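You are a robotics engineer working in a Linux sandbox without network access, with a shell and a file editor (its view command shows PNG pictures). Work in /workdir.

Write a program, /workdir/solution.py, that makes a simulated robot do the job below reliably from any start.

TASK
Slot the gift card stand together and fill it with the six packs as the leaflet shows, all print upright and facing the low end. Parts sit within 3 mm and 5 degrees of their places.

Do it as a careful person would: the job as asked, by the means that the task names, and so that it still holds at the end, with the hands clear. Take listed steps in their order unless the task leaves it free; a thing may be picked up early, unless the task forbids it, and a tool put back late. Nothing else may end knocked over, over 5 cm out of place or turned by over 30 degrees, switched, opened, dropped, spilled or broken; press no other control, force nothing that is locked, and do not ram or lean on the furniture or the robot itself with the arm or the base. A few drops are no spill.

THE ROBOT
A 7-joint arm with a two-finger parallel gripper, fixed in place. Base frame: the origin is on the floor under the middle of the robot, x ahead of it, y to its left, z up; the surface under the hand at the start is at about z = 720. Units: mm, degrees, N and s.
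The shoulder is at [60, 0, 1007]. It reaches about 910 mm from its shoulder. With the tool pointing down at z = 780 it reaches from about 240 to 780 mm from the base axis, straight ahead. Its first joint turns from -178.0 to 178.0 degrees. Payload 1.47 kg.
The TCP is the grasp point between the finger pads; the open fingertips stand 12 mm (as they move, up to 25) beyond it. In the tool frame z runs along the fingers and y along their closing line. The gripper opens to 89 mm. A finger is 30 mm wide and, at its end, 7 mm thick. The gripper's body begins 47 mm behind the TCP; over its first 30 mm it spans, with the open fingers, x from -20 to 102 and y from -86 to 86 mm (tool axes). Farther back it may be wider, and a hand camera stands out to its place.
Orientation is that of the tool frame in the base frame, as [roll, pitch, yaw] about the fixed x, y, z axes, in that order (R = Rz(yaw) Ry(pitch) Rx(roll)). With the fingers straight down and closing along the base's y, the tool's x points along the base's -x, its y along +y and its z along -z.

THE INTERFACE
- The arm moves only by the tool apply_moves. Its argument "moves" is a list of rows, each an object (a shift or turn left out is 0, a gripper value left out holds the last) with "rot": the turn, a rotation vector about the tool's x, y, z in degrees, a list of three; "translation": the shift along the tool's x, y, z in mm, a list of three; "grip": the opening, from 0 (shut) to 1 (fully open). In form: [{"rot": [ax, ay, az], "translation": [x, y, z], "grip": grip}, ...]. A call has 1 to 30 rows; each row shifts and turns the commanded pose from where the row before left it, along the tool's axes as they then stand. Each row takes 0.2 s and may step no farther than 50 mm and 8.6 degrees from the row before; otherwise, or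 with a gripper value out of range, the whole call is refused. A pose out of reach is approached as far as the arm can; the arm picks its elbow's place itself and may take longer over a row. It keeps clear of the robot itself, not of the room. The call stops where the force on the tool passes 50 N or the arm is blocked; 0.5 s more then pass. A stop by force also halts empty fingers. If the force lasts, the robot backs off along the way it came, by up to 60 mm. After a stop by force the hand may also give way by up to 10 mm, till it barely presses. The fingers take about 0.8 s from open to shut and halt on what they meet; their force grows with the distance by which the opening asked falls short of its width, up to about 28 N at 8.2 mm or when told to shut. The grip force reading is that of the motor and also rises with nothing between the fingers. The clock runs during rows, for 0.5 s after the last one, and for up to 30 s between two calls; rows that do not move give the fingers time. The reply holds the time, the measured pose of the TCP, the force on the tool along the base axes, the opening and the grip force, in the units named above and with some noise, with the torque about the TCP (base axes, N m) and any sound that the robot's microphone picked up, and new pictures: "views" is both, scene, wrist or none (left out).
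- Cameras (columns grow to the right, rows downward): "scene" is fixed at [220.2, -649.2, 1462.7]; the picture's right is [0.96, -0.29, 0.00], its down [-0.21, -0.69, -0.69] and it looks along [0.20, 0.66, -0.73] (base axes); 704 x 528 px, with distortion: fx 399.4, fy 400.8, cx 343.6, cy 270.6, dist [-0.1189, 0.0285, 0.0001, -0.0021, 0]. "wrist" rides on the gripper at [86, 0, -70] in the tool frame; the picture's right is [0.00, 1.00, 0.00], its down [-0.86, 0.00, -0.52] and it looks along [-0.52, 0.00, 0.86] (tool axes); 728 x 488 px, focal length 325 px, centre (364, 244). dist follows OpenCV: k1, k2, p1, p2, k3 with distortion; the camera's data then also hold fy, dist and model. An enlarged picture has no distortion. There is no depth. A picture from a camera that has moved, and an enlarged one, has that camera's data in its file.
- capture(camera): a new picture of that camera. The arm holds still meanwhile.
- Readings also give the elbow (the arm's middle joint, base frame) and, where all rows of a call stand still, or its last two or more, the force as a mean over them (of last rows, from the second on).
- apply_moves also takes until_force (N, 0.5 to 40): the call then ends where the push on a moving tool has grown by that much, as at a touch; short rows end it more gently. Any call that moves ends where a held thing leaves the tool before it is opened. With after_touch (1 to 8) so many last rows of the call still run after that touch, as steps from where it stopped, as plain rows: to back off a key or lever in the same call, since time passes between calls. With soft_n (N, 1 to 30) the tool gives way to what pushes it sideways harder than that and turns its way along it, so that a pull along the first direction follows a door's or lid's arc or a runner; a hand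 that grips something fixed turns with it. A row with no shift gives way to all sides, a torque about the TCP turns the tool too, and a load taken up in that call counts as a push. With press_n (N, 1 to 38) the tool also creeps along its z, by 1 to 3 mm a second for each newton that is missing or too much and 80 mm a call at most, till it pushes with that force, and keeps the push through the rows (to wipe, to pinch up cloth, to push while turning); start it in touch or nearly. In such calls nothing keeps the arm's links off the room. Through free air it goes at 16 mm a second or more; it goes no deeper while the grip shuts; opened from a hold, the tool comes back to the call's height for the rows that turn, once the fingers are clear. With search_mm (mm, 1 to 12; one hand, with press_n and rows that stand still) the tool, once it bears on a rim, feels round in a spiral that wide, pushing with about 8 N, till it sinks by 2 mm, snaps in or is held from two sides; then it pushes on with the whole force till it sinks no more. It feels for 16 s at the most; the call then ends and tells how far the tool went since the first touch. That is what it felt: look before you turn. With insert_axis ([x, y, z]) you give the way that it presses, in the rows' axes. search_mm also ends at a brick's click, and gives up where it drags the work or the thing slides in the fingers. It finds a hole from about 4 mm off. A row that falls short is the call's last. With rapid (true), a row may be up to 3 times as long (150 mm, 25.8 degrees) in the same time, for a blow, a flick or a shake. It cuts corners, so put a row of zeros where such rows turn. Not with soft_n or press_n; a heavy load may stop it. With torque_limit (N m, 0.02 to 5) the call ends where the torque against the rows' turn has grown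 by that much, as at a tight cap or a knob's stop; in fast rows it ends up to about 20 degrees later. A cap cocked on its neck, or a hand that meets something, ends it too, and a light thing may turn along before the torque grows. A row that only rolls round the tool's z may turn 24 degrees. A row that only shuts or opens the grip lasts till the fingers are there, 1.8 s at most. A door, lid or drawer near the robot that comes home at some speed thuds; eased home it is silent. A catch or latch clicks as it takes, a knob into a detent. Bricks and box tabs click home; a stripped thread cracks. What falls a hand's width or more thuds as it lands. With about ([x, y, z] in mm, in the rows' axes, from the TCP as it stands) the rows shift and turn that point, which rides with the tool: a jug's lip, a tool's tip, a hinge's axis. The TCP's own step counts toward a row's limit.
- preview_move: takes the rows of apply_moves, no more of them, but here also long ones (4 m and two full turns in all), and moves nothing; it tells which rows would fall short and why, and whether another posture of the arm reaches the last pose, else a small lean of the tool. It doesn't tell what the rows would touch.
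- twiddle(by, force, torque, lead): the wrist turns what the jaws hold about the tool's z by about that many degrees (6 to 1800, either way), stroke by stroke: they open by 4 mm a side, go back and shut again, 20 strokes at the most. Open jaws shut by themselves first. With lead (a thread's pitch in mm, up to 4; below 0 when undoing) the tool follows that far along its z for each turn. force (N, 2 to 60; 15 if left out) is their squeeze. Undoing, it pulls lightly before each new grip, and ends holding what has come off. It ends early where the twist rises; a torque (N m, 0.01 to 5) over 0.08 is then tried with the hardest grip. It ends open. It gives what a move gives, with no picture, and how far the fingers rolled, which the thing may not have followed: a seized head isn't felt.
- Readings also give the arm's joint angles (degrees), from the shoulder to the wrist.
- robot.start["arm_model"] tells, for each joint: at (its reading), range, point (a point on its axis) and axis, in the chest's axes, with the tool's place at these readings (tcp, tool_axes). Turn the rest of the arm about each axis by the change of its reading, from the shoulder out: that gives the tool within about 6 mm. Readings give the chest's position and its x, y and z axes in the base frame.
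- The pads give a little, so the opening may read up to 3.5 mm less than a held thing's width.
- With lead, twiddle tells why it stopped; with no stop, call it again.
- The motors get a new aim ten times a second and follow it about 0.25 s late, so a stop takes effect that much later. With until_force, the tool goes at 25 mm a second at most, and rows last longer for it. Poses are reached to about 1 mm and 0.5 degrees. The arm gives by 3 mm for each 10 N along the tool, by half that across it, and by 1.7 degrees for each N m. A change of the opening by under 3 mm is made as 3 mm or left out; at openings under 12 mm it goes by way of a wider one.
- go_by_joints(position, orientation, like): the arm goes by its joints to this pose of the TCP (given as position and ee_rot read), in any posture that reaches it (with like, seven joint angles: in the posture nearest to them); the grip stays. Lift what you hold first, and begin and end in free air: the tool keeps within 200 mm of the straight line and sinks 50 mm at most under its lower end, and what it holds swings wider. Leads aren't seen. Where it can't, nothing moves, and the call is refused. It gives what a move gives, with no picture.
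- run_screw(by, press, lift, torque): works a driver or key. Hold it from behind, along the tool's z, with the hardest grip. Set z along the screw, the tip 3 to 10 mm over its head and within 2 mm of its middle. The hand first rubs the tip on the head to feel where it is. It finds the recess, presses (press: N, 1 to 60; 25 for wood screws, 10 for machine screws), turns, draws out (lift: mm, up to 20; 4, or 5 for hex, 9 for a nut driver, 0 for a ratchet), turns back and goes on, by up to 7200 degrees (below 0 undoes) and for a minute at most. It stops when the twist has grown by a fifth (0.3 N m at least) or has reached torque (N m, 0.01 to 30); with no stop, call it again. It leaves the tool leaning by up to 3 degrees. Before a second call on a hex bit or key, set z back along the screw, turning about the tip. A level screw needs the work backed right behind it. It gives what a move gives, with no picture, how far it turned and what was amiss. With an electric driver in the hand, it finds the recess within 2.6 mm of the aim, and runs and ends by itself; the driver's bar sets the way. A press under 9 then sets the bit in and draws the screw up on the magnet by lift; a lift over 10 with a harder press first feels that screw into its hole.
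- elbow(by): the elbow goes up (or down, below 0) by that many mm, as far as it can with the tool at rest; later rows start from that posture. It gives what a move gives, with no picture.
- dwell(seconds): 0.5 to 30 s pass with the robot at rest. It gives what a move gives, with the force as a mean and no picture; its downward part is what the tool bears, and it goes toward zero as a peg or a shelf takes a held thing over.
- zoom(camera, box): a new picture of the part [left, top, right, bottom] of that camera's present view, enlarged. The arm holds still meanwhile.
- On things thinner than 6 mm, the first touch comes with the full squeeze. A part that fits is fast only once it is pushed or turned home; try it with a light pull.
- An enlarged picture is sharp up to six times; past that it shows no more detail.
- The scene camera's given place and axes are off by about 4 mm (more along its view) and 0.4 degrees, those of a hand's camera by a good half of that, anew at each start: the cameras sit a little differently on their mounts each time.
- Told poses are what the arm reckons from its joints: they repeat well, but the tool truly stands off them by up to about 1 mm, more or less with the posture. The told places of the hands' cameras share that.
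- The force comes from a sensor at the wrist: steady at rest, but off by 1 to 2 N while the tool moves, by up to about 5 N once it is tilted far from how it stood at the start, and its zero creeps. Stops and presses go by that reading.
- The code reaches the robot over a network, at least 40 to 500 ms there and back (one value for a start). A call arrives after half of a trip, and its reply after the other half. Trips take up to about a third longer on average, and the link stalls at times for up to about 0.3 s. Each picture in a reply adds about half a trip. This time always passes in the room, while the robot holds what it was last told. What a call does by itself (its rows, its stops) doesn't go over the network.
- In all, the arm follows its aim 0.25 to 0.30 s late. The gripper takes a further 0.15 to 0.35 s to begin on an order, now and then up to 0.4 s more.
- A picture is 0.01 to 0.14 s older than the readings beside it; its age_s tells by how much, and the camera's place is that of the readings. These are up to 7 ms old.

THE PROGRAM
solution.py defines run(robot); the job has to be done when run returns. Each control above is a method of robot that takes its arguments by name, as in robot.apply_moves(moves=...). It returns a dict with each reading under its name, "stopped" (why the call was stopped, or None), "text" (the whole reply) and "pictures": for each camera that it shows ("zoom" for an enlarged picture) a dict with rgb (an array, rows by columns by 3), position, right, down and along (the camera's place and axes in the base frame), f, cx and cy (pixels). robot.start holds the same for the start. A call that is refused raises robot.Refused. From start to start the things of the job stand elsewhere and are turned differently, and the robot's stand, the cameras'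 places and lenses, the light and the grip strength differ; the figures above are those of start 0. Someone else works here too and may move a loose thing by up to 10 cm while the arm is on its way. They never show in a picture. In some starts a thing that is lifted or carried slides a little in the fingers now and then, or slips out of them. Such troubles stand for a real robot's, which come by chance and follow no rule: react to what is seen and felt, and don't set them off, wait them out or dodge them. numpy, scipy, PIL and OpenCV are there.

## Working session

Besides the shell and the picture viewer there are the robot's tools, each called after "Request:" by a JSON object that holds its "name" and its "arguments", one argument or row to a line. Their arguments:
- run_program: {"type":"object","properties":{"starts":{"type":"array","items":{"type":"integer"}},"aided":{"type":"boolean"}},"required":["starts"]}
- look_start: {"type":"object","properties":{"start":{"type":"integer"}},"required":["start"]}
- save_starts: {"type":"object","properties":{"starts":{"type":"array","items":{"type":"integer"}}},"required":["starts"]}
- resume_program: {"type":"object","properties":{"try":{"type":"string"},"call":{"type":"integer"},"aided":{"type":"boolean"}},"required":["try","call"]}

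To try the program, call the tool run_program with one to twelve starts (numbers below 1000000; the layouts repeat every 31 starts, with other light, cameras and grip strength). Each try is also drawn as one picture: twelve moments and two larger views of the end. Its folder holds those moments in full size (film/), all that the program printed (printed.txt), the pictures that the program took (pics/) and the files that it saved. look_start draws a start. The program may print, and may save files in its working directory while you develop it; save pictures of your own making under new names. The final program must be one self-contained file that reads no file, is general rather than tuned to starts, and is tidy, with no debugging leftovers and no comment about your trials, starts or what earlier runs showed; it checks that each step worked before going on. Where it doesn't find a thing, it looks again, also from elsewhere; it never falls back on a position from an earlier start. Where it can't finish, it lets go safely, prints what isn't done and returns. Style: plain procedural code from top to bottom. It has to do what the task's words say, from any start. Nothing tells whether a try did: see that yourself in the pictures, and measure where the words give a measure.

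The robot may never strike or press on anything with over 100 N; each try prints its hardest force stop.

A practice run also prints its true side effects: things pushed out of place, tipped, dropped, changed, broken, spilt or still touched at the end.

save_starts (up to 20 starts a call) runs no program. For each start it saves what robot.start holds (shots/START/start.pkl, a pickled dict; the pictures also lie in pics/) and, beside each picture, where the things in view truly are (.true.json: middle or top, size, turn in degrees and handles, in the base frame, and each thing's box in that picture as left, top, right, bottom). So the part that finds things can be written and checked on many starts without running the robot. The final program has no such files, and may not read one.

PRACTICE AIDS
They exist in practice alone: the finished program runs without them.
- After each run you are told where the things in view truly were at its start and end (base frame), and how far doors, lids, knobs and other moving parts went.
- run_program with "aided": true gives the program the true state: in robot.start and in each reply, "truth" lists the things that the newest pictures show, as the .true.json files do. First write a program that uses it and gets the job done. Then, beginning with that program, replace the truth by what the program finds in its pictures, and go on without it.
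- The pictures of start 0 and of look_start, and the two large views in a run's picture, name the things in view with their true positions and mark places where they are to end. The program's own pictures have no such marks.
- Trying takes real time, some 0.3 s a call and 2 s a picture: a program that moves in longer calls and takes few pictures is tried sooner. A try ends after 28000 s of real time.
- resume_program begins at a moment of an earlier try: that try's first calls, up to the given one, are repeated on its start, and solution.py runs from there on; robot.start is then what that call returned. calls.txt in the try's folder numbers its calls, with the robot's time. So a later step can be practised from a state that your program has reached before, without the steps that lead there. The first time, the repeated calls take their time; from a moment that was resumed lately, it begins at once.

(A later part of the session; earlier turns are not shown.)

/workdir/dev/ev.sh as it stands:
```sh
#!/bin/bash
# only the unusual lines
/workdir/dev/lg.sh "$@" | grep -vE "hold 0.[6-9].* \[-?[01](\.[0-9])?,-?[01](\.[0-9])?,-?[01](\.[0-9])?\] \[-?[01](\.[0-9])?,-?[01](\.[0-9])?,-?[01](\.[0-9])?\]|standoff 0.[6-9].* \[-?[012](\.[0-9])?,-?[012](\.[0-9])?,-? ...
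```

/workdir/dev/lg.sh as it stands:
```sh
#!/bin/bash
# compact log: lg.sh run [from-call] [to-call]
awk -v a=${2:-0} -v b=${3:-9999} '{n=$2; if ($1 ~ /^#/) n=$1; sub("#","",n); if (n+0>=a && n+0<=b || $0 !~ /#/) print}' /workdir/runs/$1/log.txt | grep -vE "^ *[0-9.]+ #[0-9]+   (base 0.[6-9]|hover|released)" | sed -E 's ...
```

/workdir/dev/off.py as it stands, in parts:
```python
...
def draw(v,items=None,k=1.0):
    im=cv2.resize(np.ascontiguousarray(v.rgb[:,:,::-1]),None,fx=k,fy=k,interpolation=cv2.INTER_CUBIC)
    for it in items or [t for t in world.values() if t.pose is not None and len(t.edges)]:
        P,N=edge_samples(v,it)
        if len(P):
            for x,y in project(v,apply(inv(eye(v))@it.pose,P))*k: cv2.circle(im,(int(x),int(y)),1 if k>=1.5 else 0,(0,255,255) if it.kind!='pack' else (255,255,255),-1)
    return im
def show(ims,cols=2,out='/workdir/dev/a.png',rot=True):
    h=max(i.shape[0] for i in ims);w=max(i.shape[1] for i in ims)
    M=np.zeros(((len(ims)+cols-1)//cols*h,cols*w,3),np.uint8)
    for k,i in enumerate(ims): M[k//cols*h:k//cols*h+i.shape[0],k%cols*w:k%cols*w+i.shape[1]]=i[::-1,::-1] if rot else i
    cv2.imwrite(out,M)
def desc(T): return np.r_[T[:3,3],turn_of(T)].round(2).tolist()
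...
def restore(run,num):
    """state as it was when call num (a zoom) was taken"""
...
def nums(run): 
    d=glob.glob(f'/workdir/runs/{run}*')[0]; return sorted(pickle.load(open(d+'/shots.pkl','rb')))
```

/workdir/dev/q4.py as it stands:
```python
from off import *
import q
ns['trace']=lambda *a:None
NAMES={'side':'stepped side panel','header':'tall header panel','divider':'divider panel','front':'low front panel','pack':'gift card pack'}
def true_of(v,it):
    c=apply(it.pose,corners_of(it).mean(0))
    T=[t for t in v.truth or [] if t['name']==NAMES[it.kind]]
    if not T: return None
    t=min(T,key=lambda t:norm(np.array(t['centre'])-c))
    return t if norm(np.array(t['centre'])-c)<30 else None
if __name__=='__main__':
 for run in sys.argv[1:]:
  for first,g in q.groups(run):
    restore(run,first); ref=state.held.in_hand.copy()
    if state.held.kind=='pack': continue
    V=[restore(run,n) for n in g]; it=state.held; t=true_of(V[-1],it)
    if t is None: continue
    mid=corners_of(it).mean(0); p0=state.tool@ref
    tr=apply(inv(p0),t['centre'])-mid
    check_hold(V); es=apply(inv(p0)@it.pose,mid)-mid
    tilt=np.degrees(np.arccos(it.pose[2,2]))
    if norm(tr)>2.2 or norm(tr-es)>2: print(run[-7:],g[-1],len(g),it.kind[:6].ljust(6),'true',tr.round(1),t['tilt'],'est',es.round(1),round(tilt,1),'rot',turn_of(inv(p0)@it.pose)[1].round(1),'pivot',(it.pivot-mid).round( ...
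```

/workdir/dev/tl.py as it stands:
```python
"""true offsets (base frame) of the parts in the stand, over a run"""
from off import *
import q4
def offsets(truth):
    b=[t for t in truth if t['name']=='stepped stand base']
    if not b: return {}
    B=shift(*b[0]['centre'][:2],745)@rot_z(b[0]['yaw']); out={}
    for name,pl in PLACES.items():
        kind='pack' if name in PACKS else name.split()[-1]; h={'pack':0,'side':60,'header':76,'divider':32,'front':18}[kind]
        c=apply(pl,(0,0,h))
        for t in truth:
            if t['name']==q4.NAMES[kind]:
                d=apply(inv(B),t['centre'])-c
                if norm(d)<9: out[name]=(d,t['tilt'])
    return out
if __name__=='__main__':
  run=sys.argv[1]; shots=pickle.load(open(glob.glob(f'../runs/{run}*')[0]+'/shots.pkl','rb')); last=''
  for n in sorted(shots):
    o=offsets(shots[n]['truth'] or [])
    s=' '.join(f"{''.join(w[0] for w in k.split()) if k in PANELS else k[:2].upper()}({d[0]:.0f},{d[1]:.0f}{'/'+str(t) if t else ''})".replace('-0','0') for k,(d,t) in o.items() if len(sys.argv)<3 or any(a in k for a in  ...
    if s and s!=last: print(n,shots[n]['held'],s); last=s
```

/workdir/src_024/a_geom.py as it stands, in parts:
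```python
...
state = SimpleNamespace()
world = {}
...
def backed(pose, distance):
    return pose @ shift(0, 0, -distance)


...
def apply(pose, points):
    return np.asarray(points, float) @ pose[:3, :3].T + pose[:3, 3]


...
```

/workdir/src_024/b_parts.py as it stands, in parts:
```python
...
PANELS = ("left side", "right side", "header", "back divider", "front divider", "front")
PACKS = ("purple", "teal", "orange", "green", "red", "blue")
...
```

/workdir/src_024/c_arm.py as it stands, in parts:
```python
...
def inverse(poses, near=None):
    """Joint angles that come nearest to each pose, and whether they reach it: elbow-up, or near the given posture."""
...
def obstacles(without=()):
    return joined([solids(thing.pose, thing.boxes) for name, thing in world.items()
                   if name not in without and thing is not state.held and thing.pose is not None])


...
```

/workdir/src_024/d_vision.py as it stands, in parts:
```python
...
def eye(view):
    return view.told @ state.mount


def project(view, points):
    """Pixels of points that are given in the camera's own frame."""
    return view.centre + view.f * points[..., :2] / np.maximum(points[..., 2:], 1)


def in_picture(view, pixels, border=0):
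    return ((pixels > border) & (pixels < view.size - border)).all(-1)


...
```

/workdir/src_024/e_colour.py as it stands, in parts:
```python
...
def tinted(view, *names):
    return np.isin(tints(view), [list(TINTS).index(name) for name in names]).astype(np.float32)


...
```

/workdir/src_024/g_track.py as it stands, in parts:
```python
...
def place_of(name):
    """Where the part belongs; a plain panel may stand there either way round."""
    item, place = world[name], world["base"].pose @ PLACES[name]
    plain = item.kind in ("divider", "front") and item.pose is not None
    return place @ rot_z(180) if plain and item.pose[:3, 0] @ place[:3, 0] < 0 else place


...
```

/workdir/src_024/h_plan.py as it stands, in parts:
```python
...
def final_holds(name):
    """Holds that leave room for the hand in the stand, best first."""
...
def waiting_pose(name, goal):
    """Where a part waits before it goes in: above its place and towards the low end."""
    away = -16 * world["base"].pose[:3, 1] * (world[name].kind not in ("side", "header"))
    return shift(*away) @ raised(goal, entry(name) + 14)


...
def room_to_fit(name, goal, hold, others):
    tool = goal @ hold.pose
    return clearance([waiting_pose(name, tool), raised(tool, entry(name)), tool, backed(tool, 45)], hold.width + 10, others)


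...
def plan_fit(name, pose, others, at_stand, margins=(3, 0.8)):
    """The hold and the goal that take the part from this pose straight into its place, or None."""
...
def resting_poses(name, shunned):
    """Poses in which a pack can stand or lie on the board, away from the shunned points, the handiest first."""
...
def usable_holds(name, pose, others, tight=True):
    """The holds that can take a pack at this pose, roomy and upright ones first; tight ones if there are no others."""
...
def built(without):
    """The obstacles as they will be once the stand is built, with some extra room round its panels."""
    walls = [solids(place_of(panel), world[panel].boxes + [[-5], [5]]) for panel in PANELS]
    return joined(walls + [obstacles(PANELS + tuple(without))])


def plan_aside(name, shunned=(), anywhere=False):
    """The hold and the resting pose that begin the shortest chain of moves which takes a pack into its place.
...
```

```bash
cd /workdir; cat src/d_vision.py src/e_colour.py; cat dev/off.py
```

```text
# ---------------------------------------------------------------- pictures

def make_view(data, tool, opening):
    told = np.eye(4)
    told[:3] = np.c_[data["right"], data["down"], data["along"], data["position"]]
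    image = cv2.GaussianBlur(data["rgb"].astype(np.float32), (0, 0), 0.8) + 8
    return SimpleNamespace(told=told, f=data["f"], centre=np.array([data["cx"], data["cy"]]), image=image,
                           light=np.log(image), size=np.array(image.shape[1::-1]), maps={},
                           hand=solids(tool, hand_boxes(opening)[:10]))


def enlarged(middle, half):
    reply = state.robot.zoom(camera="wrist", box=np.r_[middle - half, middle + half].round().astype(int).tolist())
    return make_view(reply["pictures"]["zoom"], state.tool, max(0, state.reading["grip_width"]))


def picture(points=None):
    """A wrist picture, enlarged round the points if there are any."""
    whole = state.whole_view
    middle = half = whole.size / 2
    if points is not None:
        seen = apply(inv(state.tool @ CAMERA @ state.mount), points)
        pixels = np.clip(whole.centre + whole.f * seen[:, :2] / np.maximum(seen[:, 2:], 10), 0, whole.size)
        half = half * np.clip(((np.ptp(pixels, axis=0) + 50) / whole.size).max(), 0.2, 1)
        middle = np.clip((pixels.min(0) + pixels.max(0)) / 2, half, whole.size - half)
    return enlarged(middle, half)


def eye(view):
    return view.told @ state.mount


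def project(view, points):
    """Pixels of points that are given in the camera's own frame."""
    return view.centre + view.f * points[..., :2] / np.maximum(points[..., 2:], 1)


def in_picture(view, pixels, border=0):
    return ((pixels > border) & (pixels < view.size - border)).all(-1)


def read(image, pixels):
    """The image's values at the pixels, zero outside it."""
    flat = np.clip(pixels.reshape(-1, 2) - 0.5, -5, 5000).astype(np.float32)
    values = np.concatenate([cv2.remap(image, flat[None, k:k + 30000], None, cv2.INTER_LINEAR)[0]
                             for k in range(0, len(flat), 30000)])
    return values.reshape(pixels.shape[:-1] + image.shape[2:])


def blocked(start, points, group, grow=0.0):
    """Which of the points the solids hide from start."""
    centres, axes, half = group
    origin = np.einsum("bi,bij->bj", start - centres, axes)
    rays = np.einsum("pi,bij->pbj", points - start, axes) + 1e-9
    low, high = (-half - grow - origin) / rays, (half + grow - origin) / rays
    enter, leave = np.minimum(low, high).max(2), np.maximum(low, high).min(2)
    return ((enter < leave) & (leave > 0) & (enter < 1)).any(1)


def hidden(view, item, points):
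    """Which of these room points other things or the hand hide."""
    others = [solids(other.pose, other.boxes) for other in world.values()
              if other is not item and other.pose is not None and other.kind not in ("board", "room")]
    behind_hand = blocked(eye(view)[:3, 3], points, view.hand, 0 if item is state.held else 0.8)
    return behind_hand | blocked(eye(view)[:3, 3], points, joined(others), 0.8) if others else behind_hand


# ---------------------------------------------------------------- fitting edges

def edge_samples(view, item):
    """Visible points on the thing's edges in its own frame, and the edges' normals in the picture."""
    to_camera = inv(eye(view)) @ item.pose
    starts, spans = item.edges[:, 0], item.edges[:, 1] - item.edges[:, 0]
    lengths = norm(spans, axis=1)
    distances = norm(apply(to_camera, starts + spans / 2), axis=1)
    counts = np.clip(lengths * view.f / distances / 6, 2, 50).astype(int)
    index = np.repeat(np.arange(len(counts)), counts)
    share = np.concatenate([(np.arange(count) + 0.5) / count for count in counts])
    points = starts[index] + spans[index] * (0.5 + (share - 0.5) * (1 - 2 / lengths[index]))[:, None]
    seen = apply(to_camera, points)
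    pixels = project(view, seen)
    along = project(view, apply(to_camera, points + 0.1 * spans[index] / lengths[index, None])) - pixels
    keep = in_picture(view, pixels, 4) & (seen[:, 2] > 15) & (norm(along, axis=1) * seen[:, 2] > 0.015 * view.f)
    points, along = points[keep], along[keep]
    placed = apply(item.pose, points)
    keep = ~hidden(view, item, placed) & ~blocked(eye(view)[:3, 3], placed, solids(item.pose, item.boxes), -0.02)
    return points[keep], along[keep, ::-1] * (1, -1) / norm(along[keep], axis=1, keepdims=True)


def edge_strength(view, pixels, normals, blur):
    """How clearly the picture has edges with these normals at these pixels, from 0 to 1."""
    if blur not in view.maps:
        dx, dy = (cv2.Sobel(view.light, -1, *order, scale=1 / 8) for order in ((1, 0), (0, 1)))
        doubled = np.dstack([(dx * dx - dy * dy).sum(2), 2 * (dx * dy).sum(2)])
        view.maps[blur] = cv2.GaussianBlur(doubled / (norm(doubled, axis=2, keepdims=True) + 0.002), (0, 0), blur)
    wanted = np.c_[normals[:, 0] ** 2 - normals[:, 1] ** 2, 2 * normals[:, 0] * normals[:, 1]]
    return np.maximum(0, (read(view.maps[blur], pixels) * wanted).sum(-1))


def edge_offsets(view, pixels, normals, radius):
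    """How far along each normal the likeliest edge lies, and how steep it is."""
    steps = np.arange(-radius - 1, radius + 1.01, 0.5)
    line = pixels[:, None] + normals[:, None] * steps[:, None]
    profile = sum(read(view.image, line + side * normals[:, None, ::-1] * (1, -1)) for side in (-2, 0, 2))
    slope = norm((profile[:, 2:] - profile[:, :-2]) / (profile.mean(1, keepdims=True) + 1), axis=2)
    before, middle, after = slope[:, :-2], slope[:, 1:-1], slope[:, 2:]
    steps = steps[2:-2]
    merit = ((middle >= before) & (middle >= after)) * np.sqrt(middle) * np.exp(-0.5 * (steps / radius) ** 2)
    best = np.arange(len(pixels)), merit.argmax(1)
    fine = 0.25 * (before - after)[best] / ((before - 2 * middle + after)[best] - 1e-6)
    return steps[best[1]] + np.clip(fine, -0.5, 0.5), middle[best] * (merit[best] > 0)


def pixel_slopes(view, item, points, normals):
    """Pixels, depths, and the change along the normals per mm and degree of the thing and of the camera."""
    to_camera = inv(eye(view)) @ item.pose
    seen = apply(to_camera, points)
    pull = np.c_[normals, -(normals * seen[:, :2]).sum(1) / seen[:, 2]] * view.f / seen[:, 2:]
    own = pull @ to_camera[:3, :3]
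    return (project(view, seen), seen[:, 2], np.c_[own, np.radians(np.cross(points - item.pivot, own))],
            -np.c_[pull, np.radians(np.cross(seen, pull))])


def nudged(item, changes):
    """The thing's pose after each row of shifts and turns about its pivot."""
    return item.pose @ shift(*item.pivot) @ frames(changes) @ shift(*-item.pivot)


def refine(items, views, spread, radii=(3, 2, 2), mount_spread=1e-4):
    """Moves the things, and the camera on its mount, so that their edges meet those in the pictures."""
    stiffness = 1 / np.concatenate([np.broadcast_to(s, 6) for s in [spread] * len(items) + [mount_spread]]).clip(1e-4) ** 2
    moved = np.zeros(len(stiffness))
    for radius in radii:
        rows, offsets, noises = [np.zeros((0, len(moved)))], [[]], [[]]
        for (k, item), view in product(enumerate(items), views):
            points, normals = edge_samples(view, item)
            if len(points):
                pixels, depths, own, camera = pixel_slopes(view, item, points, normals)
                offset, slope = edge_offsets(view, pixels, normals, radius)
                row = np.zeros((len(points), len(moved)))
                row[:, 6 * k:6 * k + 6], row[:, -6:] = own, camera
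                found = slope > 0.025
                rows.append(row[found])
                offsets.append(offset[found])
                noises.append(np.hypot(np.maximum(0.5, radius / 5), 0.2 * view.f / depths[found]))
        rows, offsets, noises = np.vstack(rows), np.concatenate(offsets), np.concatenate(noises)
        step = np.zeros(len(moved))
        for _ in range(6):
            weighted = rows.T / (noises ** 2 + (offsets - rows @ step) ** 2) / 2
            step = np.linalg.solve(weighted @ rows + np.diag(stiffness), weighted @ offsets - stiffness * moved)
        moved += step
        for k, item in enumerate(items):
            item.pose = nudged(item, step[None, 6 * k:6 * k + 6])[0]
        state.mount = state.mount @ frame(*step[-6:].reshape(2, 3))


def weighted_samples(item, views, ranges):
    """Edge samples of each view, weighted by how much they tell about the shifts and turns in the ranges."""
    samples = [(view, *edge_samples(view, item)) for view in views]
    samples = [sample for sample in samples if len(sample[1])]
    slopes = [pixel_slopes(view, item, points, normals)[2] * ranges for view, points, normals in samples]
    spread = inv(sum(slope.T @ slope for slope in slopes) + 100 * np.eye(6))
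    weights = [((slope @ spread) * slope).sum(1) ** 0.5 for slope in slopes]
    total = sum(weight.sum() for weight in weights) + 0.2
    return [(*sample, weight / total) for sample, weight in zip(samples, weights)]


def support(item, views, ranges=(3, 3, 3, 2, 2, 2)):
    """How well the pictures show the thing's edges where it is taken to be, from 0 to 1."""
    return sum(edge_strength(view, pixel_slopes(view, item, points, normals)[0], normals, 0.7) @ weights
               for view, points, normals, weights in weighted_samples(item, views, ranges))


def locate(item, views, ranges, slack=(0.5, 0.5, 0.5, 0.3, 0.3, 0.3), budget=6000):
    """Searches the ranges (shifts and turns in the thing's own frame) for its edges. Returns the support.

    The pose that the thing was taken to have wins unless another is clearly better.
    """
    ranges = np.array(ranges, float)
    samples = weighted_samples(item, views, ranges)
    if not samples:
        return 0.0
    rates = np.sqrt(sum(weights @ pixel_slopes(view, item, *rest)[2] ** 2 for view, *rest, weights in samples))
    for blur in (1, 1.5, 2, 3, 4, 6, 9, 13):
        counts = 2 * np.round(ranges * rates / (1.5 * blur)).astype(int) + 1
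        if counts.prod() <= budget:
            break
    changes = np.array(list(product(*(np.linspace(-r, r, n) * (n > 1) for r, n in zip(ranges, counts)))))
    poses = nudged(item, changes)
    scores = np.zeros(len(poses))
    for (view, points, normals, weights), first in product(samples, range(0, len(poses), 2000)):
        every = 1 + len(points) // 300
        to_camera = inv(eye(view)) @ poses[first:first + 2000]
        seen = points[::every] @ to_camera[:, :3, :3].transpose(0, 2, 1) + to_camera[:, None, :3, 3]
        strengths = edge_strength(view, project(view, seen), normals[::every], blur)
        scores[first:first + 2000] += strengths @ weights[::every] * every
    refine([item], views, np.maximum(ranges / 6, slack))
    results = [(support(item, views, ranges) + 0.06, item.pose)]
    while len(results) < 4 and scores.max() > 0:
        best = scores.argmax()
        scores[norm((changes - changes[best]) * rates, axis=1) < 2.5 * blur] = 0
        item.pose = poses[best]
        refine([item], views, np.maximum(ranges / 2, slack), [r for r in (13, 9, 6, 4, 3) if r <= 2 * blur + 1] + [2, 2])
        results.append((support(item, views, ranges), item.pose))
    item.pose = max(results, key=lambda result: result[0])[1]
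    return support(item, views, ranges)


# ---------------------------------------------------------------- finding by colour

def tints(view):
    """Each pixel's nearest entry in TINTS, or -1 where it is too dark to tell."""
    if "tints" not in view.maps:
        light = view.light - state.grey
        tint = light[..., ::2] - light[..., 1:2]
        nearest = np.argmin([norm(tint - np.float32(centre), axis=2) for centre in TINTS.values()], 0)
        view.maps["tints"] = np.where(view.light.max(2) > np.log(42), nearest, -1)
    return view.maps["tints"]


def tinted(view, *names):
    return np.isin(tints(view), [list(TINTS).index(name) for name in names]).astype(np.float32)


def balance_white(views):
    """Takes the commonest pale colour, which is the table's, for grey."""
    light = np.vstack([view.light[::4, ::4].reshape(-1, 3) for view in views])
    light = light[light.min(1) > np.log(70)]
    tint = light[:, ::2] - light[:, 1:2]
    centre = np.zeros(2)
    for radius in (0.25, 0.15, 0.08, 0.05):
        centre = np.median(tint[norm(tint - centre, axis=1) < radius], 0)
    state.grey = np.float32([centre[0], 0, centre[1]])


def find_board(views):
    """The pose of the cork oblong that grey table lies round, up to a half turn, and how clearly it shows."""
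    cell = 8
    xs = np.arange(-1200, 1200, cell)
    plane = np.dstack([*np.meshgrid(xs, xs), np.full((len(xs), len(xs)), TABLE + 9)])
    cork, grey = (np.max([read(tinted(view, name), project(view, apply(inv(eye(view)), plane))) for view in views], 0)
                  for name in ("cork", "grey"))
    offsets = np.dstack([*np.meshgrid(*[np.arange(-58, 59) * cell] * 2), np.zeros((117, 117))])
    best = (-1, None)
    for yaw in range(0, 180, 2):
        outside = (abs(apply(rot_z(-yaw), offsets)[..., :2]) - (370, 150)).max(2)
        inner, ring = outside < 0, (outside > 0) & (outside < 50)
        score = (cv2.filter2D(cork, -1, np.float32(inner / inner.sum()), borderType=cv2.BORDER_CONSTANT)
                 * cv2.filter2D(grey, -1, np.float32(ring / ring.sum()), borderType=cv2.BORDER_CONSTANT))
        if score.max() > best[0]:
            best = (score.max(), shift(*plane.reshape(-1, 3)[score.argmax()]) @ rot_z(yaw))
    return best


def evidence(view, name, blur):
    """A picture that is positive on the thing's colour, negative on the background and zero on what may hide it."""
    item = world[name]
    tint = name if item.kind == "pack" else item.kind
    size = int(view.f / 45) | 1
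    own = cv2.morphologyEx(tinted(view, tint), cv2.MORPH_OPEN, np.ones((2, 2)))
    own = cv2.morphologyEx(own, cv2.MORPH_CLOSE, cv2.getStructuringElement(cv2.MORPH_ELLIPSE, (size, size)))
    image = np.where(own > 0, 1, -0.6 * tinted(view, "cork", "grey", "divider") - 0.1).astype(np.float32)
    groups = [solids(other.pose, other.boxes) for other in world.values()
              if other is not item and other.pose is not None and other.kind == tint]
    for centre, axes, half in zip(*joined(groups + [view.hand])):
        seen = apply(inv(eye(view)), centre + np.array(list(product((-1, 1), repeat=3))) * half @ axes.T)
        if seen[:, 2].min() > 5:
            cv2.fillConvexPoly(image, cv2.convexHull(project(view, seen).astype(np.int32)), 0)
    return cv2.GaussianBlur(image, (0, 0), blur * view.f / 325)


def face_samples(item):
    """Points on the thing's faces, with normals as long as the area that each stands for."""
    points, normals = [], []
    for corners, axis, end in product(item.boxes, range(3), range(2)):
        sizes = corners[1] - corners[0]
        counts = np.ceil(sizes / (9 if item.kind == "pack" else 20)).astype(int)
        lines = [corners[0, k] + (np.arange(counts[k]) + 0.5) / counts[k] * sizes[k] for k in range(3)]
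        lines[axis] = [corners[end, axis]]
        face = list(product(*lines))
        if sizes.prod() / sizes[axis] > 100 and (item.kind == "pack" or axis == 1):
            points += face
            normals += [np.eye(3)[axis] * (2 * end - 1) * sizes.prod() / sizes[axis] / len(face)] * len(face)
    return np.array(points), np.array(normals)


def coverage(item, poses, views, images):
    """For each pose, the evidence that the thing's outline takes in, in square mm a picture."""
    points, normals = face_samples(item)
    total = np.zeros(len(poses))
    for view, image in zip(views, images):
        to_camera = inv(eye(view)) @ poses
        turned = to_camera[:, :3, :3].transpose(0, 2, 1)
        seen = points @ turned + to_camera[:, None, :3, 3]
        area = np.maximum(0, -((normals @ turned) * seen).sum(2) / norm(seen, axis=2))
        total += (read(image, project(view, seen)) * area).sum(1)
    return total / len(views)


def find_by_colour(name, views):
    """Searches the whole work area for the thing. Sets its pose and returns the support of its edges."""
    item, board = world[name], world["board"].pose
    grid = apply(board, list(product(range(-560, 500, 12), range(-270, 320, 12), range(0, 150, 20))))
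    coarse, fine = ([evidence(view, name, blur) for view in views] for blur in (5, 1.2))
    votes = sum(read(image, project(view, apply(inv(eye(view)), grid))) for view, image in zip(views, coarse))
    middle = (item.boxes[:, 0].min(0) + item.boxes[:, 1].max(0)) / 2
    rests = [np.eye(4), rot_x(90), rot_y(90)] if item.kind == "pack" else [np.eye(4), rot_x(90), rot_x(-90)]
    random = np.random.default_rng(0)
    results = []
    for _ in range(3):
        spot = grid[votes.argmax()]
        votes[norm(grid - spot, axis=1) < 70] = -np.inf
        for rest in rests:
            changes = np.c_[spot + random.normal(0, 12, (400, 3)), np.zeros((400, 2)), random.uniform(-180, 180, 400)]
            poses = frames(changes) @ rest
            for scale in (8, 6, 4, 3, 2, 1.5, 1):
                scores = coverage(item, poses @ shift(*-middle), views, coarse if scale > 6 else fine)
                poses = poses[np.argsort(-scores)[:10]]
                poses = np.vstack([poses, np.repeat(poses, 15, 0) @ frames(random.normal(0, scale * 0.6, (150, 6)))])
            results.append((scores.max(), poses[0] @ shift(*-middle)))
    results.sort(key=lambda result: -result[0])
    fits = []
    for score, item.pose in results[:3]:
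        if score > 0.7 * results[0][0] > 0:
            refine([item], views, (5, 5, 5, 6, 6, 6), (6, 4, 3, 2, 2))
            fits.append((support(item, views), item.pose))
    best, item.pose = max(fits, key=lambda fit: fit[0], default=(0.0, None))
    return best


def read_print(name, views):
    """Turns the pack's frame so that its label is on the upper half of its front, as far as the pictures tell."""
    item = world[name]
    turns = (np.eye(4), rot_y(180), rot_z(180), rot_x(180))
    patch = list(product(range(-15, 16, 2), [-9], range(12, 23, 2)))
    pale = np.full(4, np.nan)
    for k, turn in enumerate(turns):
        pose, readings = item.pose @ turn, []
        points = apply(pose, patch)
        for view in views:
            ray = eye(view)[:3, 3] - points.mean(0)
            pixels = project(view, apply(inv(eye(view)), points))
            clear = in_picture(view, pixels, 2) & ~hidden(view, item, points)
            facing = -pose[:3, 1] @ ray / norm(ray)
            if facing > 0.25 and clear.mean() > 0.8:
                readings.append((facing * view.f / norm(ray), 1 - read(tinted(view, name), pixels[clear]).mean()))
        if readings:
            pale[k] = max(readings)[1]
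    misfit = [np.nansum(abs(pale[[k, k ^ 1, k ^ 2, k ^ 3]] - (1, 0.35, 0, 0))) for k in range(4)]
    best = np.argmin(misfit + np.array([0, 0.1, 0.05, 0.15]) - 0.1 * np.array([(item.pose @ t)[2, 2] for t in turns]))
    if not item.label_seen or pale[best] > 0.75:
        item.pose, item.label_seen = item.pose @ turns[best], pale[best] > 0.75
    trace("print", name, pale.round(2), best, item.label_seen)


import sys,glob,json,pickle,time,numpy as np,cv2,os
sys.path.insert(0,'/workdir/dev')
import util
ns={}
for f in sorted(glob.glob('/workdir/src/[a-w]_*.py')): exec(compile(open(f).read(),f,'exec'),ns)
ns['trace']=lambda *a:print(*a); ns['off']=lambda n,r:desc(inv(r)@world[n].pose)
exec('import pickle'+open('/workdir/src/z_trace.py').read().split('_count = [0]')[0].split('import pickle')[1].replace('def trace','def _trace'),ns)
globals().update({k:v for k,v in ns.items() if not k.startswith('__')})
def init(n=0):
    st=pickle.load(open(f'/workdir/shots/{n}/start.pkl','rb'))
    state.arm=st['arm_model']; state.held=None; state.opening=89; state.mount=np.eye(4); state.grey=np.zeros(3)
    state.chest=shift(*st['chest position']); state.shoulder=apply(state.chest,state.arm['point'][0]); world.clear(); return st
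def loadview(f,opening=89):
    c=util.load(f); told=np.eye(4); told[:3]=np.c_[c['right'],c['down'],c['along'],c['position']]
    v=make_view(c,told@inv(CAMERA),opening); v.rgb=c['rgb']; v.name=os.path.basename(f); return v
def draw(v,items=None,k=1.0):
    im=cv2.resize(np.ascontiguousarray(v.rgb[:,:,::-1]),None,fx=k,fy=k,interpolation=cv2.INTER_CUBIC)
    for it in items or [t for t in world.values() if t.pose is not None and len(t.edges)]:
        P,N=edge_samples(v,it)
        if len(P):
            for x,y in project(v,apply(inv(eye(v))@it.pose,P))*k: cv2.circle(im,(int(x),int(y)),1 if k>=1.5 else 0,(0,255,255) if it.kind!='pack' else (255,255,255),-1)
    return im
def show(ims,cols=2,out='/workdir/dev/a.png',rot=True):
    h=max(i.shape[0] for i in ims);w=max(i.shape[1] for i in ims)
    M=np.zeros(((len(ims)+cols-1)//cols*h,cols*w,3),np.uint8)
    for k,i in enumerate(ims): M[k//cols*h:k//cols*h+i.shape[0],k%cols*w:k%cols*w+i.shape[1]]=i[::-1,::-1] if rot else i
    cv2.imwrite(out,M)
def desc(T): return np.r_[T[:3,3],turn_of(T)].round(2).tolist()
def ortho(v,pose,xr,yr,s):
    X,Y=np.meshgrid(np.arange(xr[0],xr[1],1/s),np.arange(yr[1],yr[0],-1/s))
    return read(np.ascontiguousarray(v.rgb[:,:,::-1]),project(v,apply(inv(eye(v))@pose,np.dstack([X,Y,0*X]))))
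_cache={}
def restore(run,num):
    """state as it was when call num (a zoom) was taken"""
    d=glob.glob(f'/workdir/runs/{run}*')[0]
    if d not in _cache: _cache[d]=(pickle.load(open(d+'/shots.pkl','rb')),sorted(glob.glob(d+'/pics/*zoom.png'),key=lambda f:int(os.path.basename(f).split('_')[0])))
    shots,fs=_cache[d]; keys=sorted(shots); sh=shots[num]; f=fs[keys.index(num)]
    if not hasattr(state,'arm'): init(int(d.split('start')[1])%31)
    import copy
    world.clear(); world.update({k:SimpleNamespace(**copy.deepcopy(v)) for k,v in sh['world'].items()})
    state.mount=sh['mount'].copy(); state.tool=sh['tool']; state.grey=sh['grey']; state.held=world[sh['held'][0]] if sh['held'] else None
    state.reading={'grip_width':sh['width'],'t':0}; state.opening=sh['width']
    c=util.load(f); v=make_view(c,sh['tool'],max(0,sh['width'])); v.rgb=c['rgb']; v.truth=sh['truth']; v.name=os.path.basename(f); return v
def nums(run): 
    d=glob.glob(f'/workdir/runs/{run}*')[0]; return sorted(pickle.load(open(d+'/shots.pkl','rb')))
```

```bash
cd /workdir/dev; cat > /tmp/v1.py <<'E'
from off import *
ims=[]
for run,P in (('025_start16',(463,320,762)),('025_start21',(134,567,729))):
    ns_=[n for n in nums(run) if 21<n<=39]
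    row=[]
    for n in ns_:
        v=restore(run,n)
        px=project(v,apply(inv(eye(v)),np.array(P,float)))
        if in_picture(v,px,5):
            x,y=px.astype(int)
            pad=np.pad(v.rgb,((70,70),(70,70),(0,0)))[y:y+140,x:x+140,::-1]
            tm=np.pad(tinted(v,'orange'),70)[y:y+140,x:x+140]; tf=np.pad(tinted(v,'front'),70)[y:y+140,x:x+140]; tc=np.pad(tinted(v,'cork'),70)[y:y+140,x:x+140]; tr=np.pad(tinted(v,'red'),70)[y:y+140,x:x+140]
            m=np.dstack([tc*120+tf*255,tm*160+tc*120+tf*255,tm*255+tc*120+tr*255]).astype(np.uint8)
            row.append(np.vstack([cv2.resize(np.ascontiguousarray(a[::-1,::-1]),None,fx=1.6,fy=1.6) for a in (pad,m)]))
            l=(v.light-state.grey)[y-3:y+4,x-3:x+4].reshape(-1,3); print(run,n,px.round(),np.median(l[:,::2]-l[:,1:2],0).round(2),v.rgb[y,x],state.grey.round(2))
    ims+=row[:3]
show(ims,6,rot=False)
E
cp /tmp/v1.py v1.py; python3 v1.py
```

```text
025_start16 27 [548. 271.] [ 0.14 -0.14] [176 151 126] [-0.02  0.   -0.02]
025_start16 30 [447. 216.] [ 0.1 -0.1] [158 147 130] [-0.02  0.   -0.02]
025_start16 33 [404. 117.] [ 0.45 -0.71] [238 152  68] [-0.02  0.   -0.02]
025_start21 27 [560. 259.] [ 0.3  -0.36] [231 155  81] [-0.    0.   -0.07]
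025_start21 30 [465. 214.] [ 0.33 -0.44] [212 139  64] [-0.    0.   -0.07]
025_start21 33 [422.  77.] [ 0.31 -0.37] [196 139  84] [-0.    0.   -0.07]
```

View /workdir/dev/a.png

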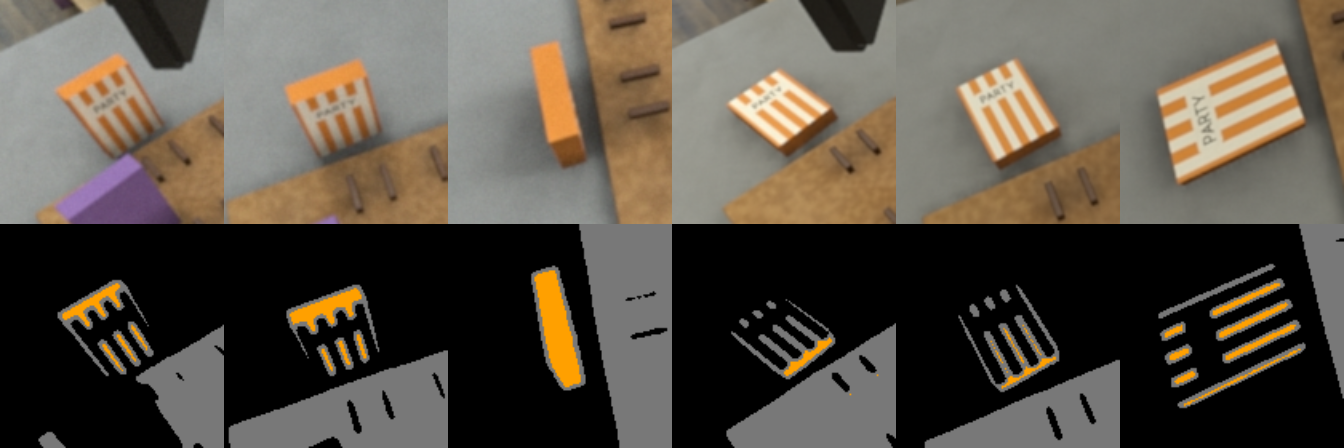

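```bash
cd /workdir/dev; cat > v2.py <<'E'
from off import *
run='025_start17'
print(nums(run)[:16])
v=restore(run,43)
for k in ('base','board','left side','right side','header'): print(k,desc(world[k].pose))
for n in (21,24,39,43):
    v=restore(run,n)
    print(n,[(t['name'][:14],t['centre'],t['yaw'],t['tilt']) for t in v.truth if 'pack' not in t['name']][:9])
W={k:x.pose for k,x in world.items()}
ims=[draw(v,[world['left side'],world['right side'],world['board']])]
v=restore(run,43); w=dict(world); m=state.mount
for n in (24,):
    v=restore(run,n); world.update(w); state.mount=m
    ims.append(draw(v,[world[k] for k in ('base','board','left side','header')]))
show(ims,2)
E
python3 v2.py
```

```text
[3, 5, 9, 12, 15, 18, 21, 24, 27, 30, 33, 36, 39, 43, 48, 51]
base [447.76, 342.81, 745.76, -0.05, 0.05, -45.28]
board [456.13, 332.65, 729.76, -0.0, -0.0, -45.24]
left side [519.96, 212.43, 729.76, 0.17, 0.07, 44.49]
right side [551.8, 180.09, 729.76, 0.25, 0.1, 44.77]
header [682.77, 50.17, 729.76, -0.1, 0.25, -135.27]
21 [('stepped side p', [513.0, 223.0, 789.0], -45.0, 0), ('stepped side p', [545.0, 190.0, 789.0], -45.0, 0), ('low front pane', [578.0, 158.0, 747.0], -135.0, 0), ('divider panel', [610.0, 125.0, 761.0], -135.0, 0), ('divider panel', [643.0, 92.0, 761.0], -135.0, 0), ('tall header pa', [675.0, 60.0, 805.0], -135.0, 0), ('stepped stand ', [449.0, 343.0, 771.0], -45.0, 0), ('card stand kit', [449.0, 343.0, 732.0], -45.0, 0)]
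24 [('stepped side p', [513.0, 223.0, 789.0], -45.0, 0), ('stepped side p', [545.0, 190.0, 789.0], -45.0, 0), ('low front pane', [578.0, 158.0, 747.0], -135.0, 0), ('divider panel', [610.0, 125.0, 761.0], -135.0, 0), ('divider panel', [643.0, 92.0, 761.0], -135.0, 0), ('tall header pa', [675.0, 60.0, 805.0], -135.0, 0), ('stepped stand ', [449.0, 343.0, 771.0], -45.0, 0), ('card stand kit', [449.0, 343.0, 732.0], -45.0, 0)]
39 [('stepped side p', [513.0, 223.0, 789.0], -45.0, 0), ('stepped side p', [545.0, 190.0, 789.0], -45.0, 0), ('low front pane', [578.0, 158.0, 747.0], -135.0, 0), ('divider panel', [610.0, 125.0, 761.0], -135.0, 0), ('divider panel', [643.0, 92.0, 761.0], -135.0, 0), ('tall header pa', [675.0, 60.0, 805.0], -135.0, 0), ('stepped stand ', [449.0, 343.0, 771.0], -45.0, 0), ('card stand kit', [449.0, 343.0, 732.0], -45.0, 0)]
43 [('stepped side p', [513.0, 223.0, 789.0], -45.0, 0), ('stepped side p', [545.0, 190.0, 789.0], -45.0, 0), ('low front pane', [578.0, 158.0, 747.0], -135.0, 0), ('divider panel', [610.0, 125.0, 761.0], -135.0, 0), ('divider panel', [643.0, 92.0, 761.0], -135.0, 0), ('tall header pa', [675.0, 60.0, 805.0], -135.0, 0), ('stepped stand ', [449.0, 343.0, 771.0], -45.0, 0), ('card stand kit', [449.0, 343.0, 732.0], -45.0, 0)]
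```

View /workdir/dev/a.png

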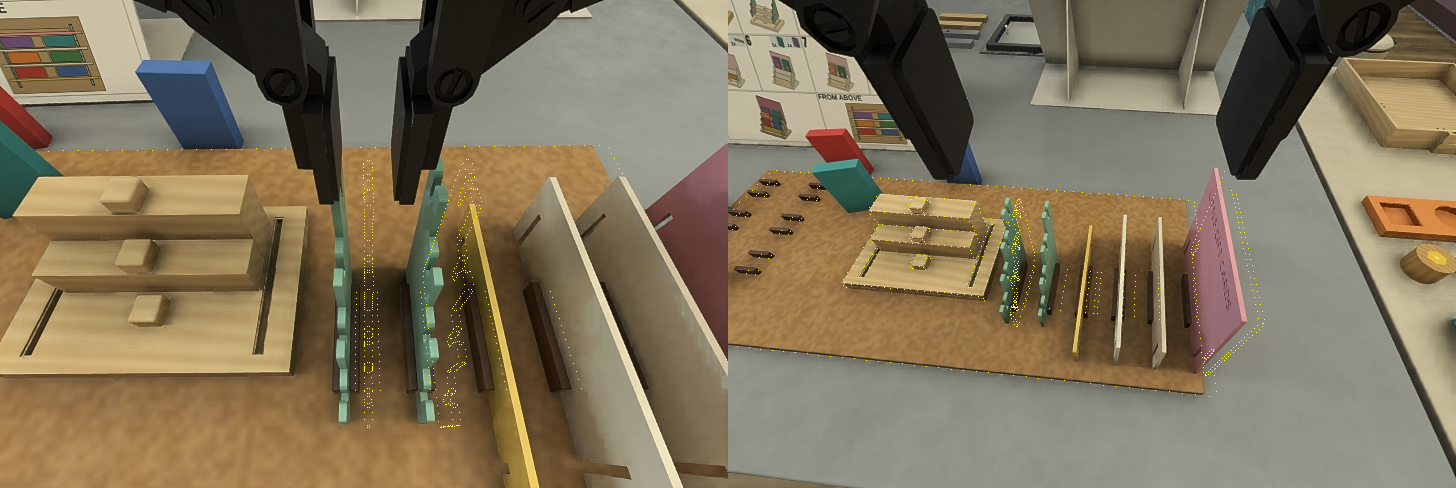

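```bash
cd /workdir; for s in "17 315" "30 497"; do set -- $s; echo == $1;  W=130 dev/ev.sh 025_start$1 $2 | grep -v "rise\|gripped\|down 0\|NO ROUTE\|print.*False" | cut -d' ' -f3- | head -50; done
```

```text
== 17
#315 placed header 0.78 [0.5,0,-3.4] [0.2,-0.6,0.2]
#318 PART header w4 plumb15
#318 NUDGE header [1.11 1.45 1.75]
#323 standoff 0.59 [-0.1,0.9,0] [1.4,0,1.7]
#332 PART front divider w4 plumb62
#337 standoff 0.27 [-0.4,-3.8,0] [1,0,0.3]
#367 found front divider [0.62,0.39,0.62] [261.9,-40,0.7] [4.6,-5.1,-90.1]
#367 PART front divider w4 plumb62
#383 base 0.50 [-0.1,-1.8,-0.1] [0,0,0]
#403 down 3 e[3.1,-1,41.3] F[0.4,0.4,0.1] w3.9 STOP
#406 down -3 e[-2.5,-1,41.4] F[0.2,0.4,-0.2] w3.9 STOP
#410 down 6 e[7.8,0.4,1.6] F[2.9,0.1,2.1] w3.9 
#419 placed header 0.82 [-2.6,-0.1,-2.9] [0.3,0.3,0.1]
#422 placed header 0.80 [-3.1,-1,-1.6] [1.1,-0.1,-0.2]
#422 PART header w4 plumb15
#422 NUDGE header [4.04 -0.53 1.6]
#435 PART front w4 plumb62
#440 standoff 0.28 [-0.4,-2.6,0.1] [3.4,0,-0.8]
#470 found front [0.53,0.28,0.53,0.55] [208.2,-61,0.4] [0.4,-0.2,89.8]
#470 PART front w4 plumb62
#479 PICK FAILED e[-0.5,0.1,0] F[0.8,-0.2,0.5] w0.0 
#510 found front [0.52,0.28,0.67] [208.4,-42.3,0] [0,0.5,89.6]
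#510 PART front w4 plumb62
#535 down 3 e[3.2,0.2,1] F[0.4,0.2,0] w3.9 
#544 PART purple w58 plumb12
PART teal w58 plumb12
PART orange None
ASIDE orange w58 plumb14 [-260,-100,9] [80.9,46.7,46.7]
PART orange None
ASIDE orange w58 plumb45 [-260,-100,42.5] [0,0,0]
PART orange w58 plumb12
PART green None
ASIDE green None None
ASIDE green w18 plumb4 [-260,-100,42.5] [0,0,0]
PART green None
ASIDE green None None
ASIDE green w18 plumb0 [-260,-100,42.5] [0,0,0]
PART green None
ASIDE green None None
ASIDE green w58 plumb0 [-260,-100,42.5] [0,0,0]
recent call last):
"solution.py",line 1627,in run


"solution.py",line 1575,in run
name and not work_on(name):

"solution.py",line 1533,in work_on
make_way(name)
"solution.py",line 1521,in make_way
== 30
#523 PART header w4 plumb15
PART back divider w4 plumb62
PART front divider w4 plumb62
placed right side 0.58 [-0.7,-0.2,0.4] [2.1,0.1,0.1]
placed header 0.85 [3.8,0.4,0.6] [-0.1,0,0]
placed header 0.81 [2.8,0,0.8] [0.1,0.1,0]
placed left side 0.59 [-0.4,-0.3,0.2] [2,0,0]
PART header w4 plumb15
NUDGE header [-1.95 2.25 -0.83]
PART front w4 plumb62
PART purple w58 plumb20
PART purple w58 plumb20
hold 0.78 [0.7,3.3,0.6] [-1,-0.1,-0.1]
recent call last):
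"solution.py",line 1627,in run


"solution.py",line 1575,in run
name and not work_on(name):

"solution.py",line 1538,in work_on
if item.kind == "pack" else {name,*PANELS[:3]})

"solution.py",line 1067,in check_stand
+= views_of(outline.mean(0),[side],45,290,outline)

"solution.py",line 832,in views_of
[picture(points) for side in sides if look_at(point,side,pitch,distance)]

"solution.py",line 826,in look_at
travel(pose):

"solution.py",line 446,in travel
trail([*forward(joint_line([*up,*down]))[0][:-1],goal]):

"solution.py",line 401,in trail
follow(rows[1:])
"solution.py",line 356,in follow
+ 30],**options),aim)

"solution.py",line 1615,in call
_ABORT and out.get('joint angles') and (out['joint angles'][5] < -50 or _count[0] > _ABORT): raise SystemError('abort')
```

```bash
cd /workdir/dev; grep -n "green" ../runs/025_start17/log.txt | tail -12 | cut -c1-120; cat > v3.py <<'E'
from off import *
run='025_start17'
ns_=nums(run); n=[k for k in ns_ if k>640][3]
v=restore(run,n); print(n, state.held)
state.held=None
B=world['base'].pose; print('base',desc(B))
for k in PANELS+PACKS:
    print(k, world[k].placed, desc(inv(place_of(k) if world[k].placed else world['board'].pose)@world[k].pose))
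name='green'
at=obstacles(PANELS+(name,)); al=obstacles([name])
for h in final_holds(name):
    tool=place_of(name)@h.pose
    j,ok=inverse([waiting_pose(name,tool),tool,backed(tool,45)])
    print(round(room_to_fit(name,place_of(name),h,at),1),round(room_to_fit(name,place_of(name),h,al),1),ok,j[1].round())
E
python3 v3.py
```

```text
292:1172.1 #658 PART green None
293:1172.1 #658 ASIDE green None None
294:1172.1 #658 ASIDE green w18 z[0.26, 0.0, -0.97] cam[1.0, 0.0, 0.3] plumb4 [-260.0, -100.0, 42.5] [0.0, 0.0, -0.0]
296:1208.3 #663 print green [nan nan nan nan] 0 False
301:1235.5 #675 PART green None
302:1235.5 #675 ASIDE green None None
303:1235.5 #675 ASIDE green w18 z[0.0, 0.0, -1.0] cam[1.0, 0.0, 0.0] plumb0 [-260.0, -100.0, 42.5] [0.0, 0.0, -0.0]
305:1263.7 #678 print green [nan nan nan nan] 0 False
310:1284.5 #688 PART green None
311:1284.5 #688 ASIDE green None None
312:1284.5 #688 ASIDE green w58 z[0.0, -0.0, -1.0] cam[0.0, -1.0, 0.0] plumb0 [-260.0, -100.0, 42.5] [0.0, 0.0, -0.0]
314:1318.6 #692 print green [1 0.25 nan nan] 0 True
658 None
base [445.41, 341.66, 745.93, -0.09, 0.06, -45.6]
left side True [0.01, -0.48, 0.19, 0.07, 0.06, 0.16]
right side True [-0.5, -0.5, 0.23, 0.01, 0.01, 0.21]
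header True [0.38, 0.04, -1.5, 0.29, 0.22, 0.09]
back divider True [-1.91, -0.55, 0.41, 0.09, 0.07, -0.13]
front divider True [-1.34, 0.13, 0.09, -0.11, 0.05, 0.02]
front True [-0.98, 0.11, 0.44, -0.1, -0.29, -0.22]
purple True [0.5, 0.29, -0.02, 0.74, 0.03, 0.02]
teal True [0.71, 0.04, -0.02, 0.66, -0.01, -0.09]
orange True [0.56, 1.38, -0.01, 0.06, 0.28, 0.04]
green False [-407.66, 50.24, 37.52, -17.0, -1.3, 169.98]
red False [-230.32, 167.19, 32.52, 0.12, 0.29, -170.58]
blue False [-25.43, 162.86, 32.79, -0.19, -0.02, 177.74]
1.2 1.2 [ True  True  True] [ 37.   6.   0. 137.   9.  17. 165.]
-inf -inf [False False False] [ 37.   4.   0. 139.  20.  15. 154.]
0.9 0.9 [ True  True  True] [ 37.   9.   0. 130.   3.  29. 170.]
-inf -inf [False False False] [ 35.   5.   0. 138.  72.  15. 100.]
-inf -inf [False False False] [ 37.   9.   0. 137. 151.  15.  23.]
0.9 -5.4 [ True  True  True] [ 37.  13.   0. 121.   1.  42. 172.]
```

```bash
cd /workdir/dev; cat > v3.py <<'E'
from off import *
run='025_start17'
ns_=nums(run); print([k for k in ns_ if k>640])
for n in (658,678):
  v=restore(run,n); state.held=None
  B=world['base'].pose; print(n,'base',desc(B), 'green', desc(inv(world['board'].pose)@world['green'].pose), len(world['green'].tried))
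  name='green'
  at=obstacles(PANELS+(name,)); al=obstacles([name]); later=built([name])
  print([round(room_to_fit(name,place_of(name),h,at),1) for h in final_holds(name)])
  rests=resting_poses(name,())
  print(len(rests), sorted({tuple((inv(world['board'].pose)@r)[:2,3].round()) for r in rests}).__repr__().replace('np.float64',''))
  good=[r for r in rests if plan_fit(name,r,later,at,[3])]
  print('good',len(good),[desc(inv(world['board'].pose)@r)[:6] for r in good[:5]])
  hs=usable_holds(name,world[name].pose,al); print('usable',len(hs))
  t=time.time(); p=plan_aside(name); print(p and desc(inv(world['board'].pose)@p[1]),time.time()-t)
E
python3 v3.py
```

```text
[645, 647, 651, 658, 663, 671, 678, 684, 692, 698]
658 base [445.41, 341.66, 745.93, -0.09, 0.06, -45.6] green [-407.66, 50.24, 37.52, -17.0, -1.3, 169.98] 0
[np.float64(1.2), -inf, 0.9, -inf, -inf, 0.9]
212 [((-320.0), (-120.0)), ((-260.0), (-100.0)), ((-200.0), (-100.0)), ((-180.0), (-40.0)), ((-180.0), (20.0)), ((180.0), (40.0)), ((220.0), (-120.0)), ((280.0), (-120.0))]
good 84 [[-260.0, -100.0, 42.5, 0.0, 0.0, -0.0], [-260.0, -100.0, 42.5, 0.0, 0.0, -30.0], [-260.0, -100.0, 42.5, -0.0, 0.0, -60.0], [-260.0, -100.0, 42.5, 0.0, -0.0, 60.0], [-260.0, -100.0, 42.5, -0.0, 0.0, -90.0]]
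usable 16
[-260.0, -100.0, 42.5, 0.0, 0.0, -0.0] 0.5266120433807373
678 base [445.33, 341.51, 745.98, -0.09, 0.05, -45.6] green [-260.0, -100.0, 42.5, 0.0, 0.0, -0.0] 1
[np.float64(0.6), -inf, np.float64(0.6), -inf, -inf, np.float64(0.6)]
212 [((-320.0), (-120.0)), ((-260.0), (-100.0)), ((-200.0), (-100.0)), ((-180.0), (-40.0)), ((-180.0), (20.0)), ((180.0), (40.0)), ((220.0), (-120.0)), ((280.0), (-120.0))]
good 0 []
usable 31
None 13.122340202331543
```

```bash
cd /workdir/dev; python3 tl.py 025_start17 side header divider front | awk '$1>220 && $1<560' | cut -c1-110 | head -30; grep "placed header\|NUDGE\| base " ../runs/025_start17/log.txt | awk '{n=$2; sub("#","",n); if (n+0>215 && n+0<545) print}' | cut -c8-90 | grep -v "base 0.[6-9].*\[-\?0\.[0-4], -\?0\.[0-4]," | head -40
```

```text
225 ['header'] ls(0,-1) rs(0,-1) h(0,-1)
282 ['back divider'] ls(-3,-2/4) rs(-3,-1/4)
285 ['back divider'] ls(0,1) rs(0,0) h(-1,-3/5)
291 ['back divider'] ls(-1,0/1) rs(-2,0/1) h(-2,-3/5) bd(-2,-1/1)
299 [] ls(-2,0/2) rs(-2,0/2) h(-3,-2/5) bd(-1,0)
315 [] ls(0,1) rs(0,1) h(1,-2/5) bd(-1,0/1)
332 [] ls(-1,0) rs(0,1) h(0,-1/2) bd(-1,0/1)
382 ['front divider'] ls(-2,0/2) rs(-3,-2/3) h(-4,-6/8) bd(-3,-2/1)
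383 ['front divider'] ls(-3,-1/2) rs(-3,-2/3) h(-4,-6/8) bd(-3,-2/1)
387 ['front divider'] ls(-1,0) rs(-1,-1) h(-1,-2/4) bd(-1,0)
411 ['front divider'] ls(-2,0/2) rs(-3,-1/2) h(-3,-2/4) bd(-3,0) fd(-1,0)
435 [] ls(-1,0) rs(-1,1) h(0,-1/3) bd(-1,0) fd(-1,0)
536 ['front'] ls(0,1) rs(0,-1) h(-1,-2/3) bd(-1,0) fd(-1,0) f(1,0)
#232   placed header 0.83 [-0.5, -0.0, 0.3] [0.0, -0.0, 0.2]
#283   base 0.51 [-0.4, -1.5, 0.0] [-0.0, 0.0, -0.1]
#299   placed header 0.80 [-2.9, 0.0, -3.9] [0.4, 0.5, 0.1]
#302   placed header 0.77 [-2.8, -1.4, -2.2] [1.2, -0.2, -0.3]
#302 NUDGE header [4.33 -0.11 2.25]
#315   placed header 0.78 [0.5, 0.0, -3.4] [0.2, -0.6, 0.2]
#318   placed header 0.79 [0.5, -0.5, -1.7] [1.0, -0.2, -0.1]
#318 NUDGE header [1.11 1.45 1.75]
#332   placed header 0.81 [-0.5, -0.3, -0.9] [0.3, -0.2, 0.1]
#383   base 0.50 [-0.1, -1.8, -0.1] [0.0, 0.0, -0.0]
#419   placed header 0.82 [-2.6, -0.1, -2.9] [0.3, 0.3, 0.1]
#422   placed header 0.80 [-3.1, -1.0, -1.6] [1.1, -0.1, -0.2]
#422 NUDGE header [4.04 -0.53 1.6]
#435   placed header 0.81 [0.1, -0.1, -1.8] [0.3, -0.3, 0.2]
#544   placed header 0.84 [0.4, 0.0, -1.5] [0.3, 0.2, 0.1]
```

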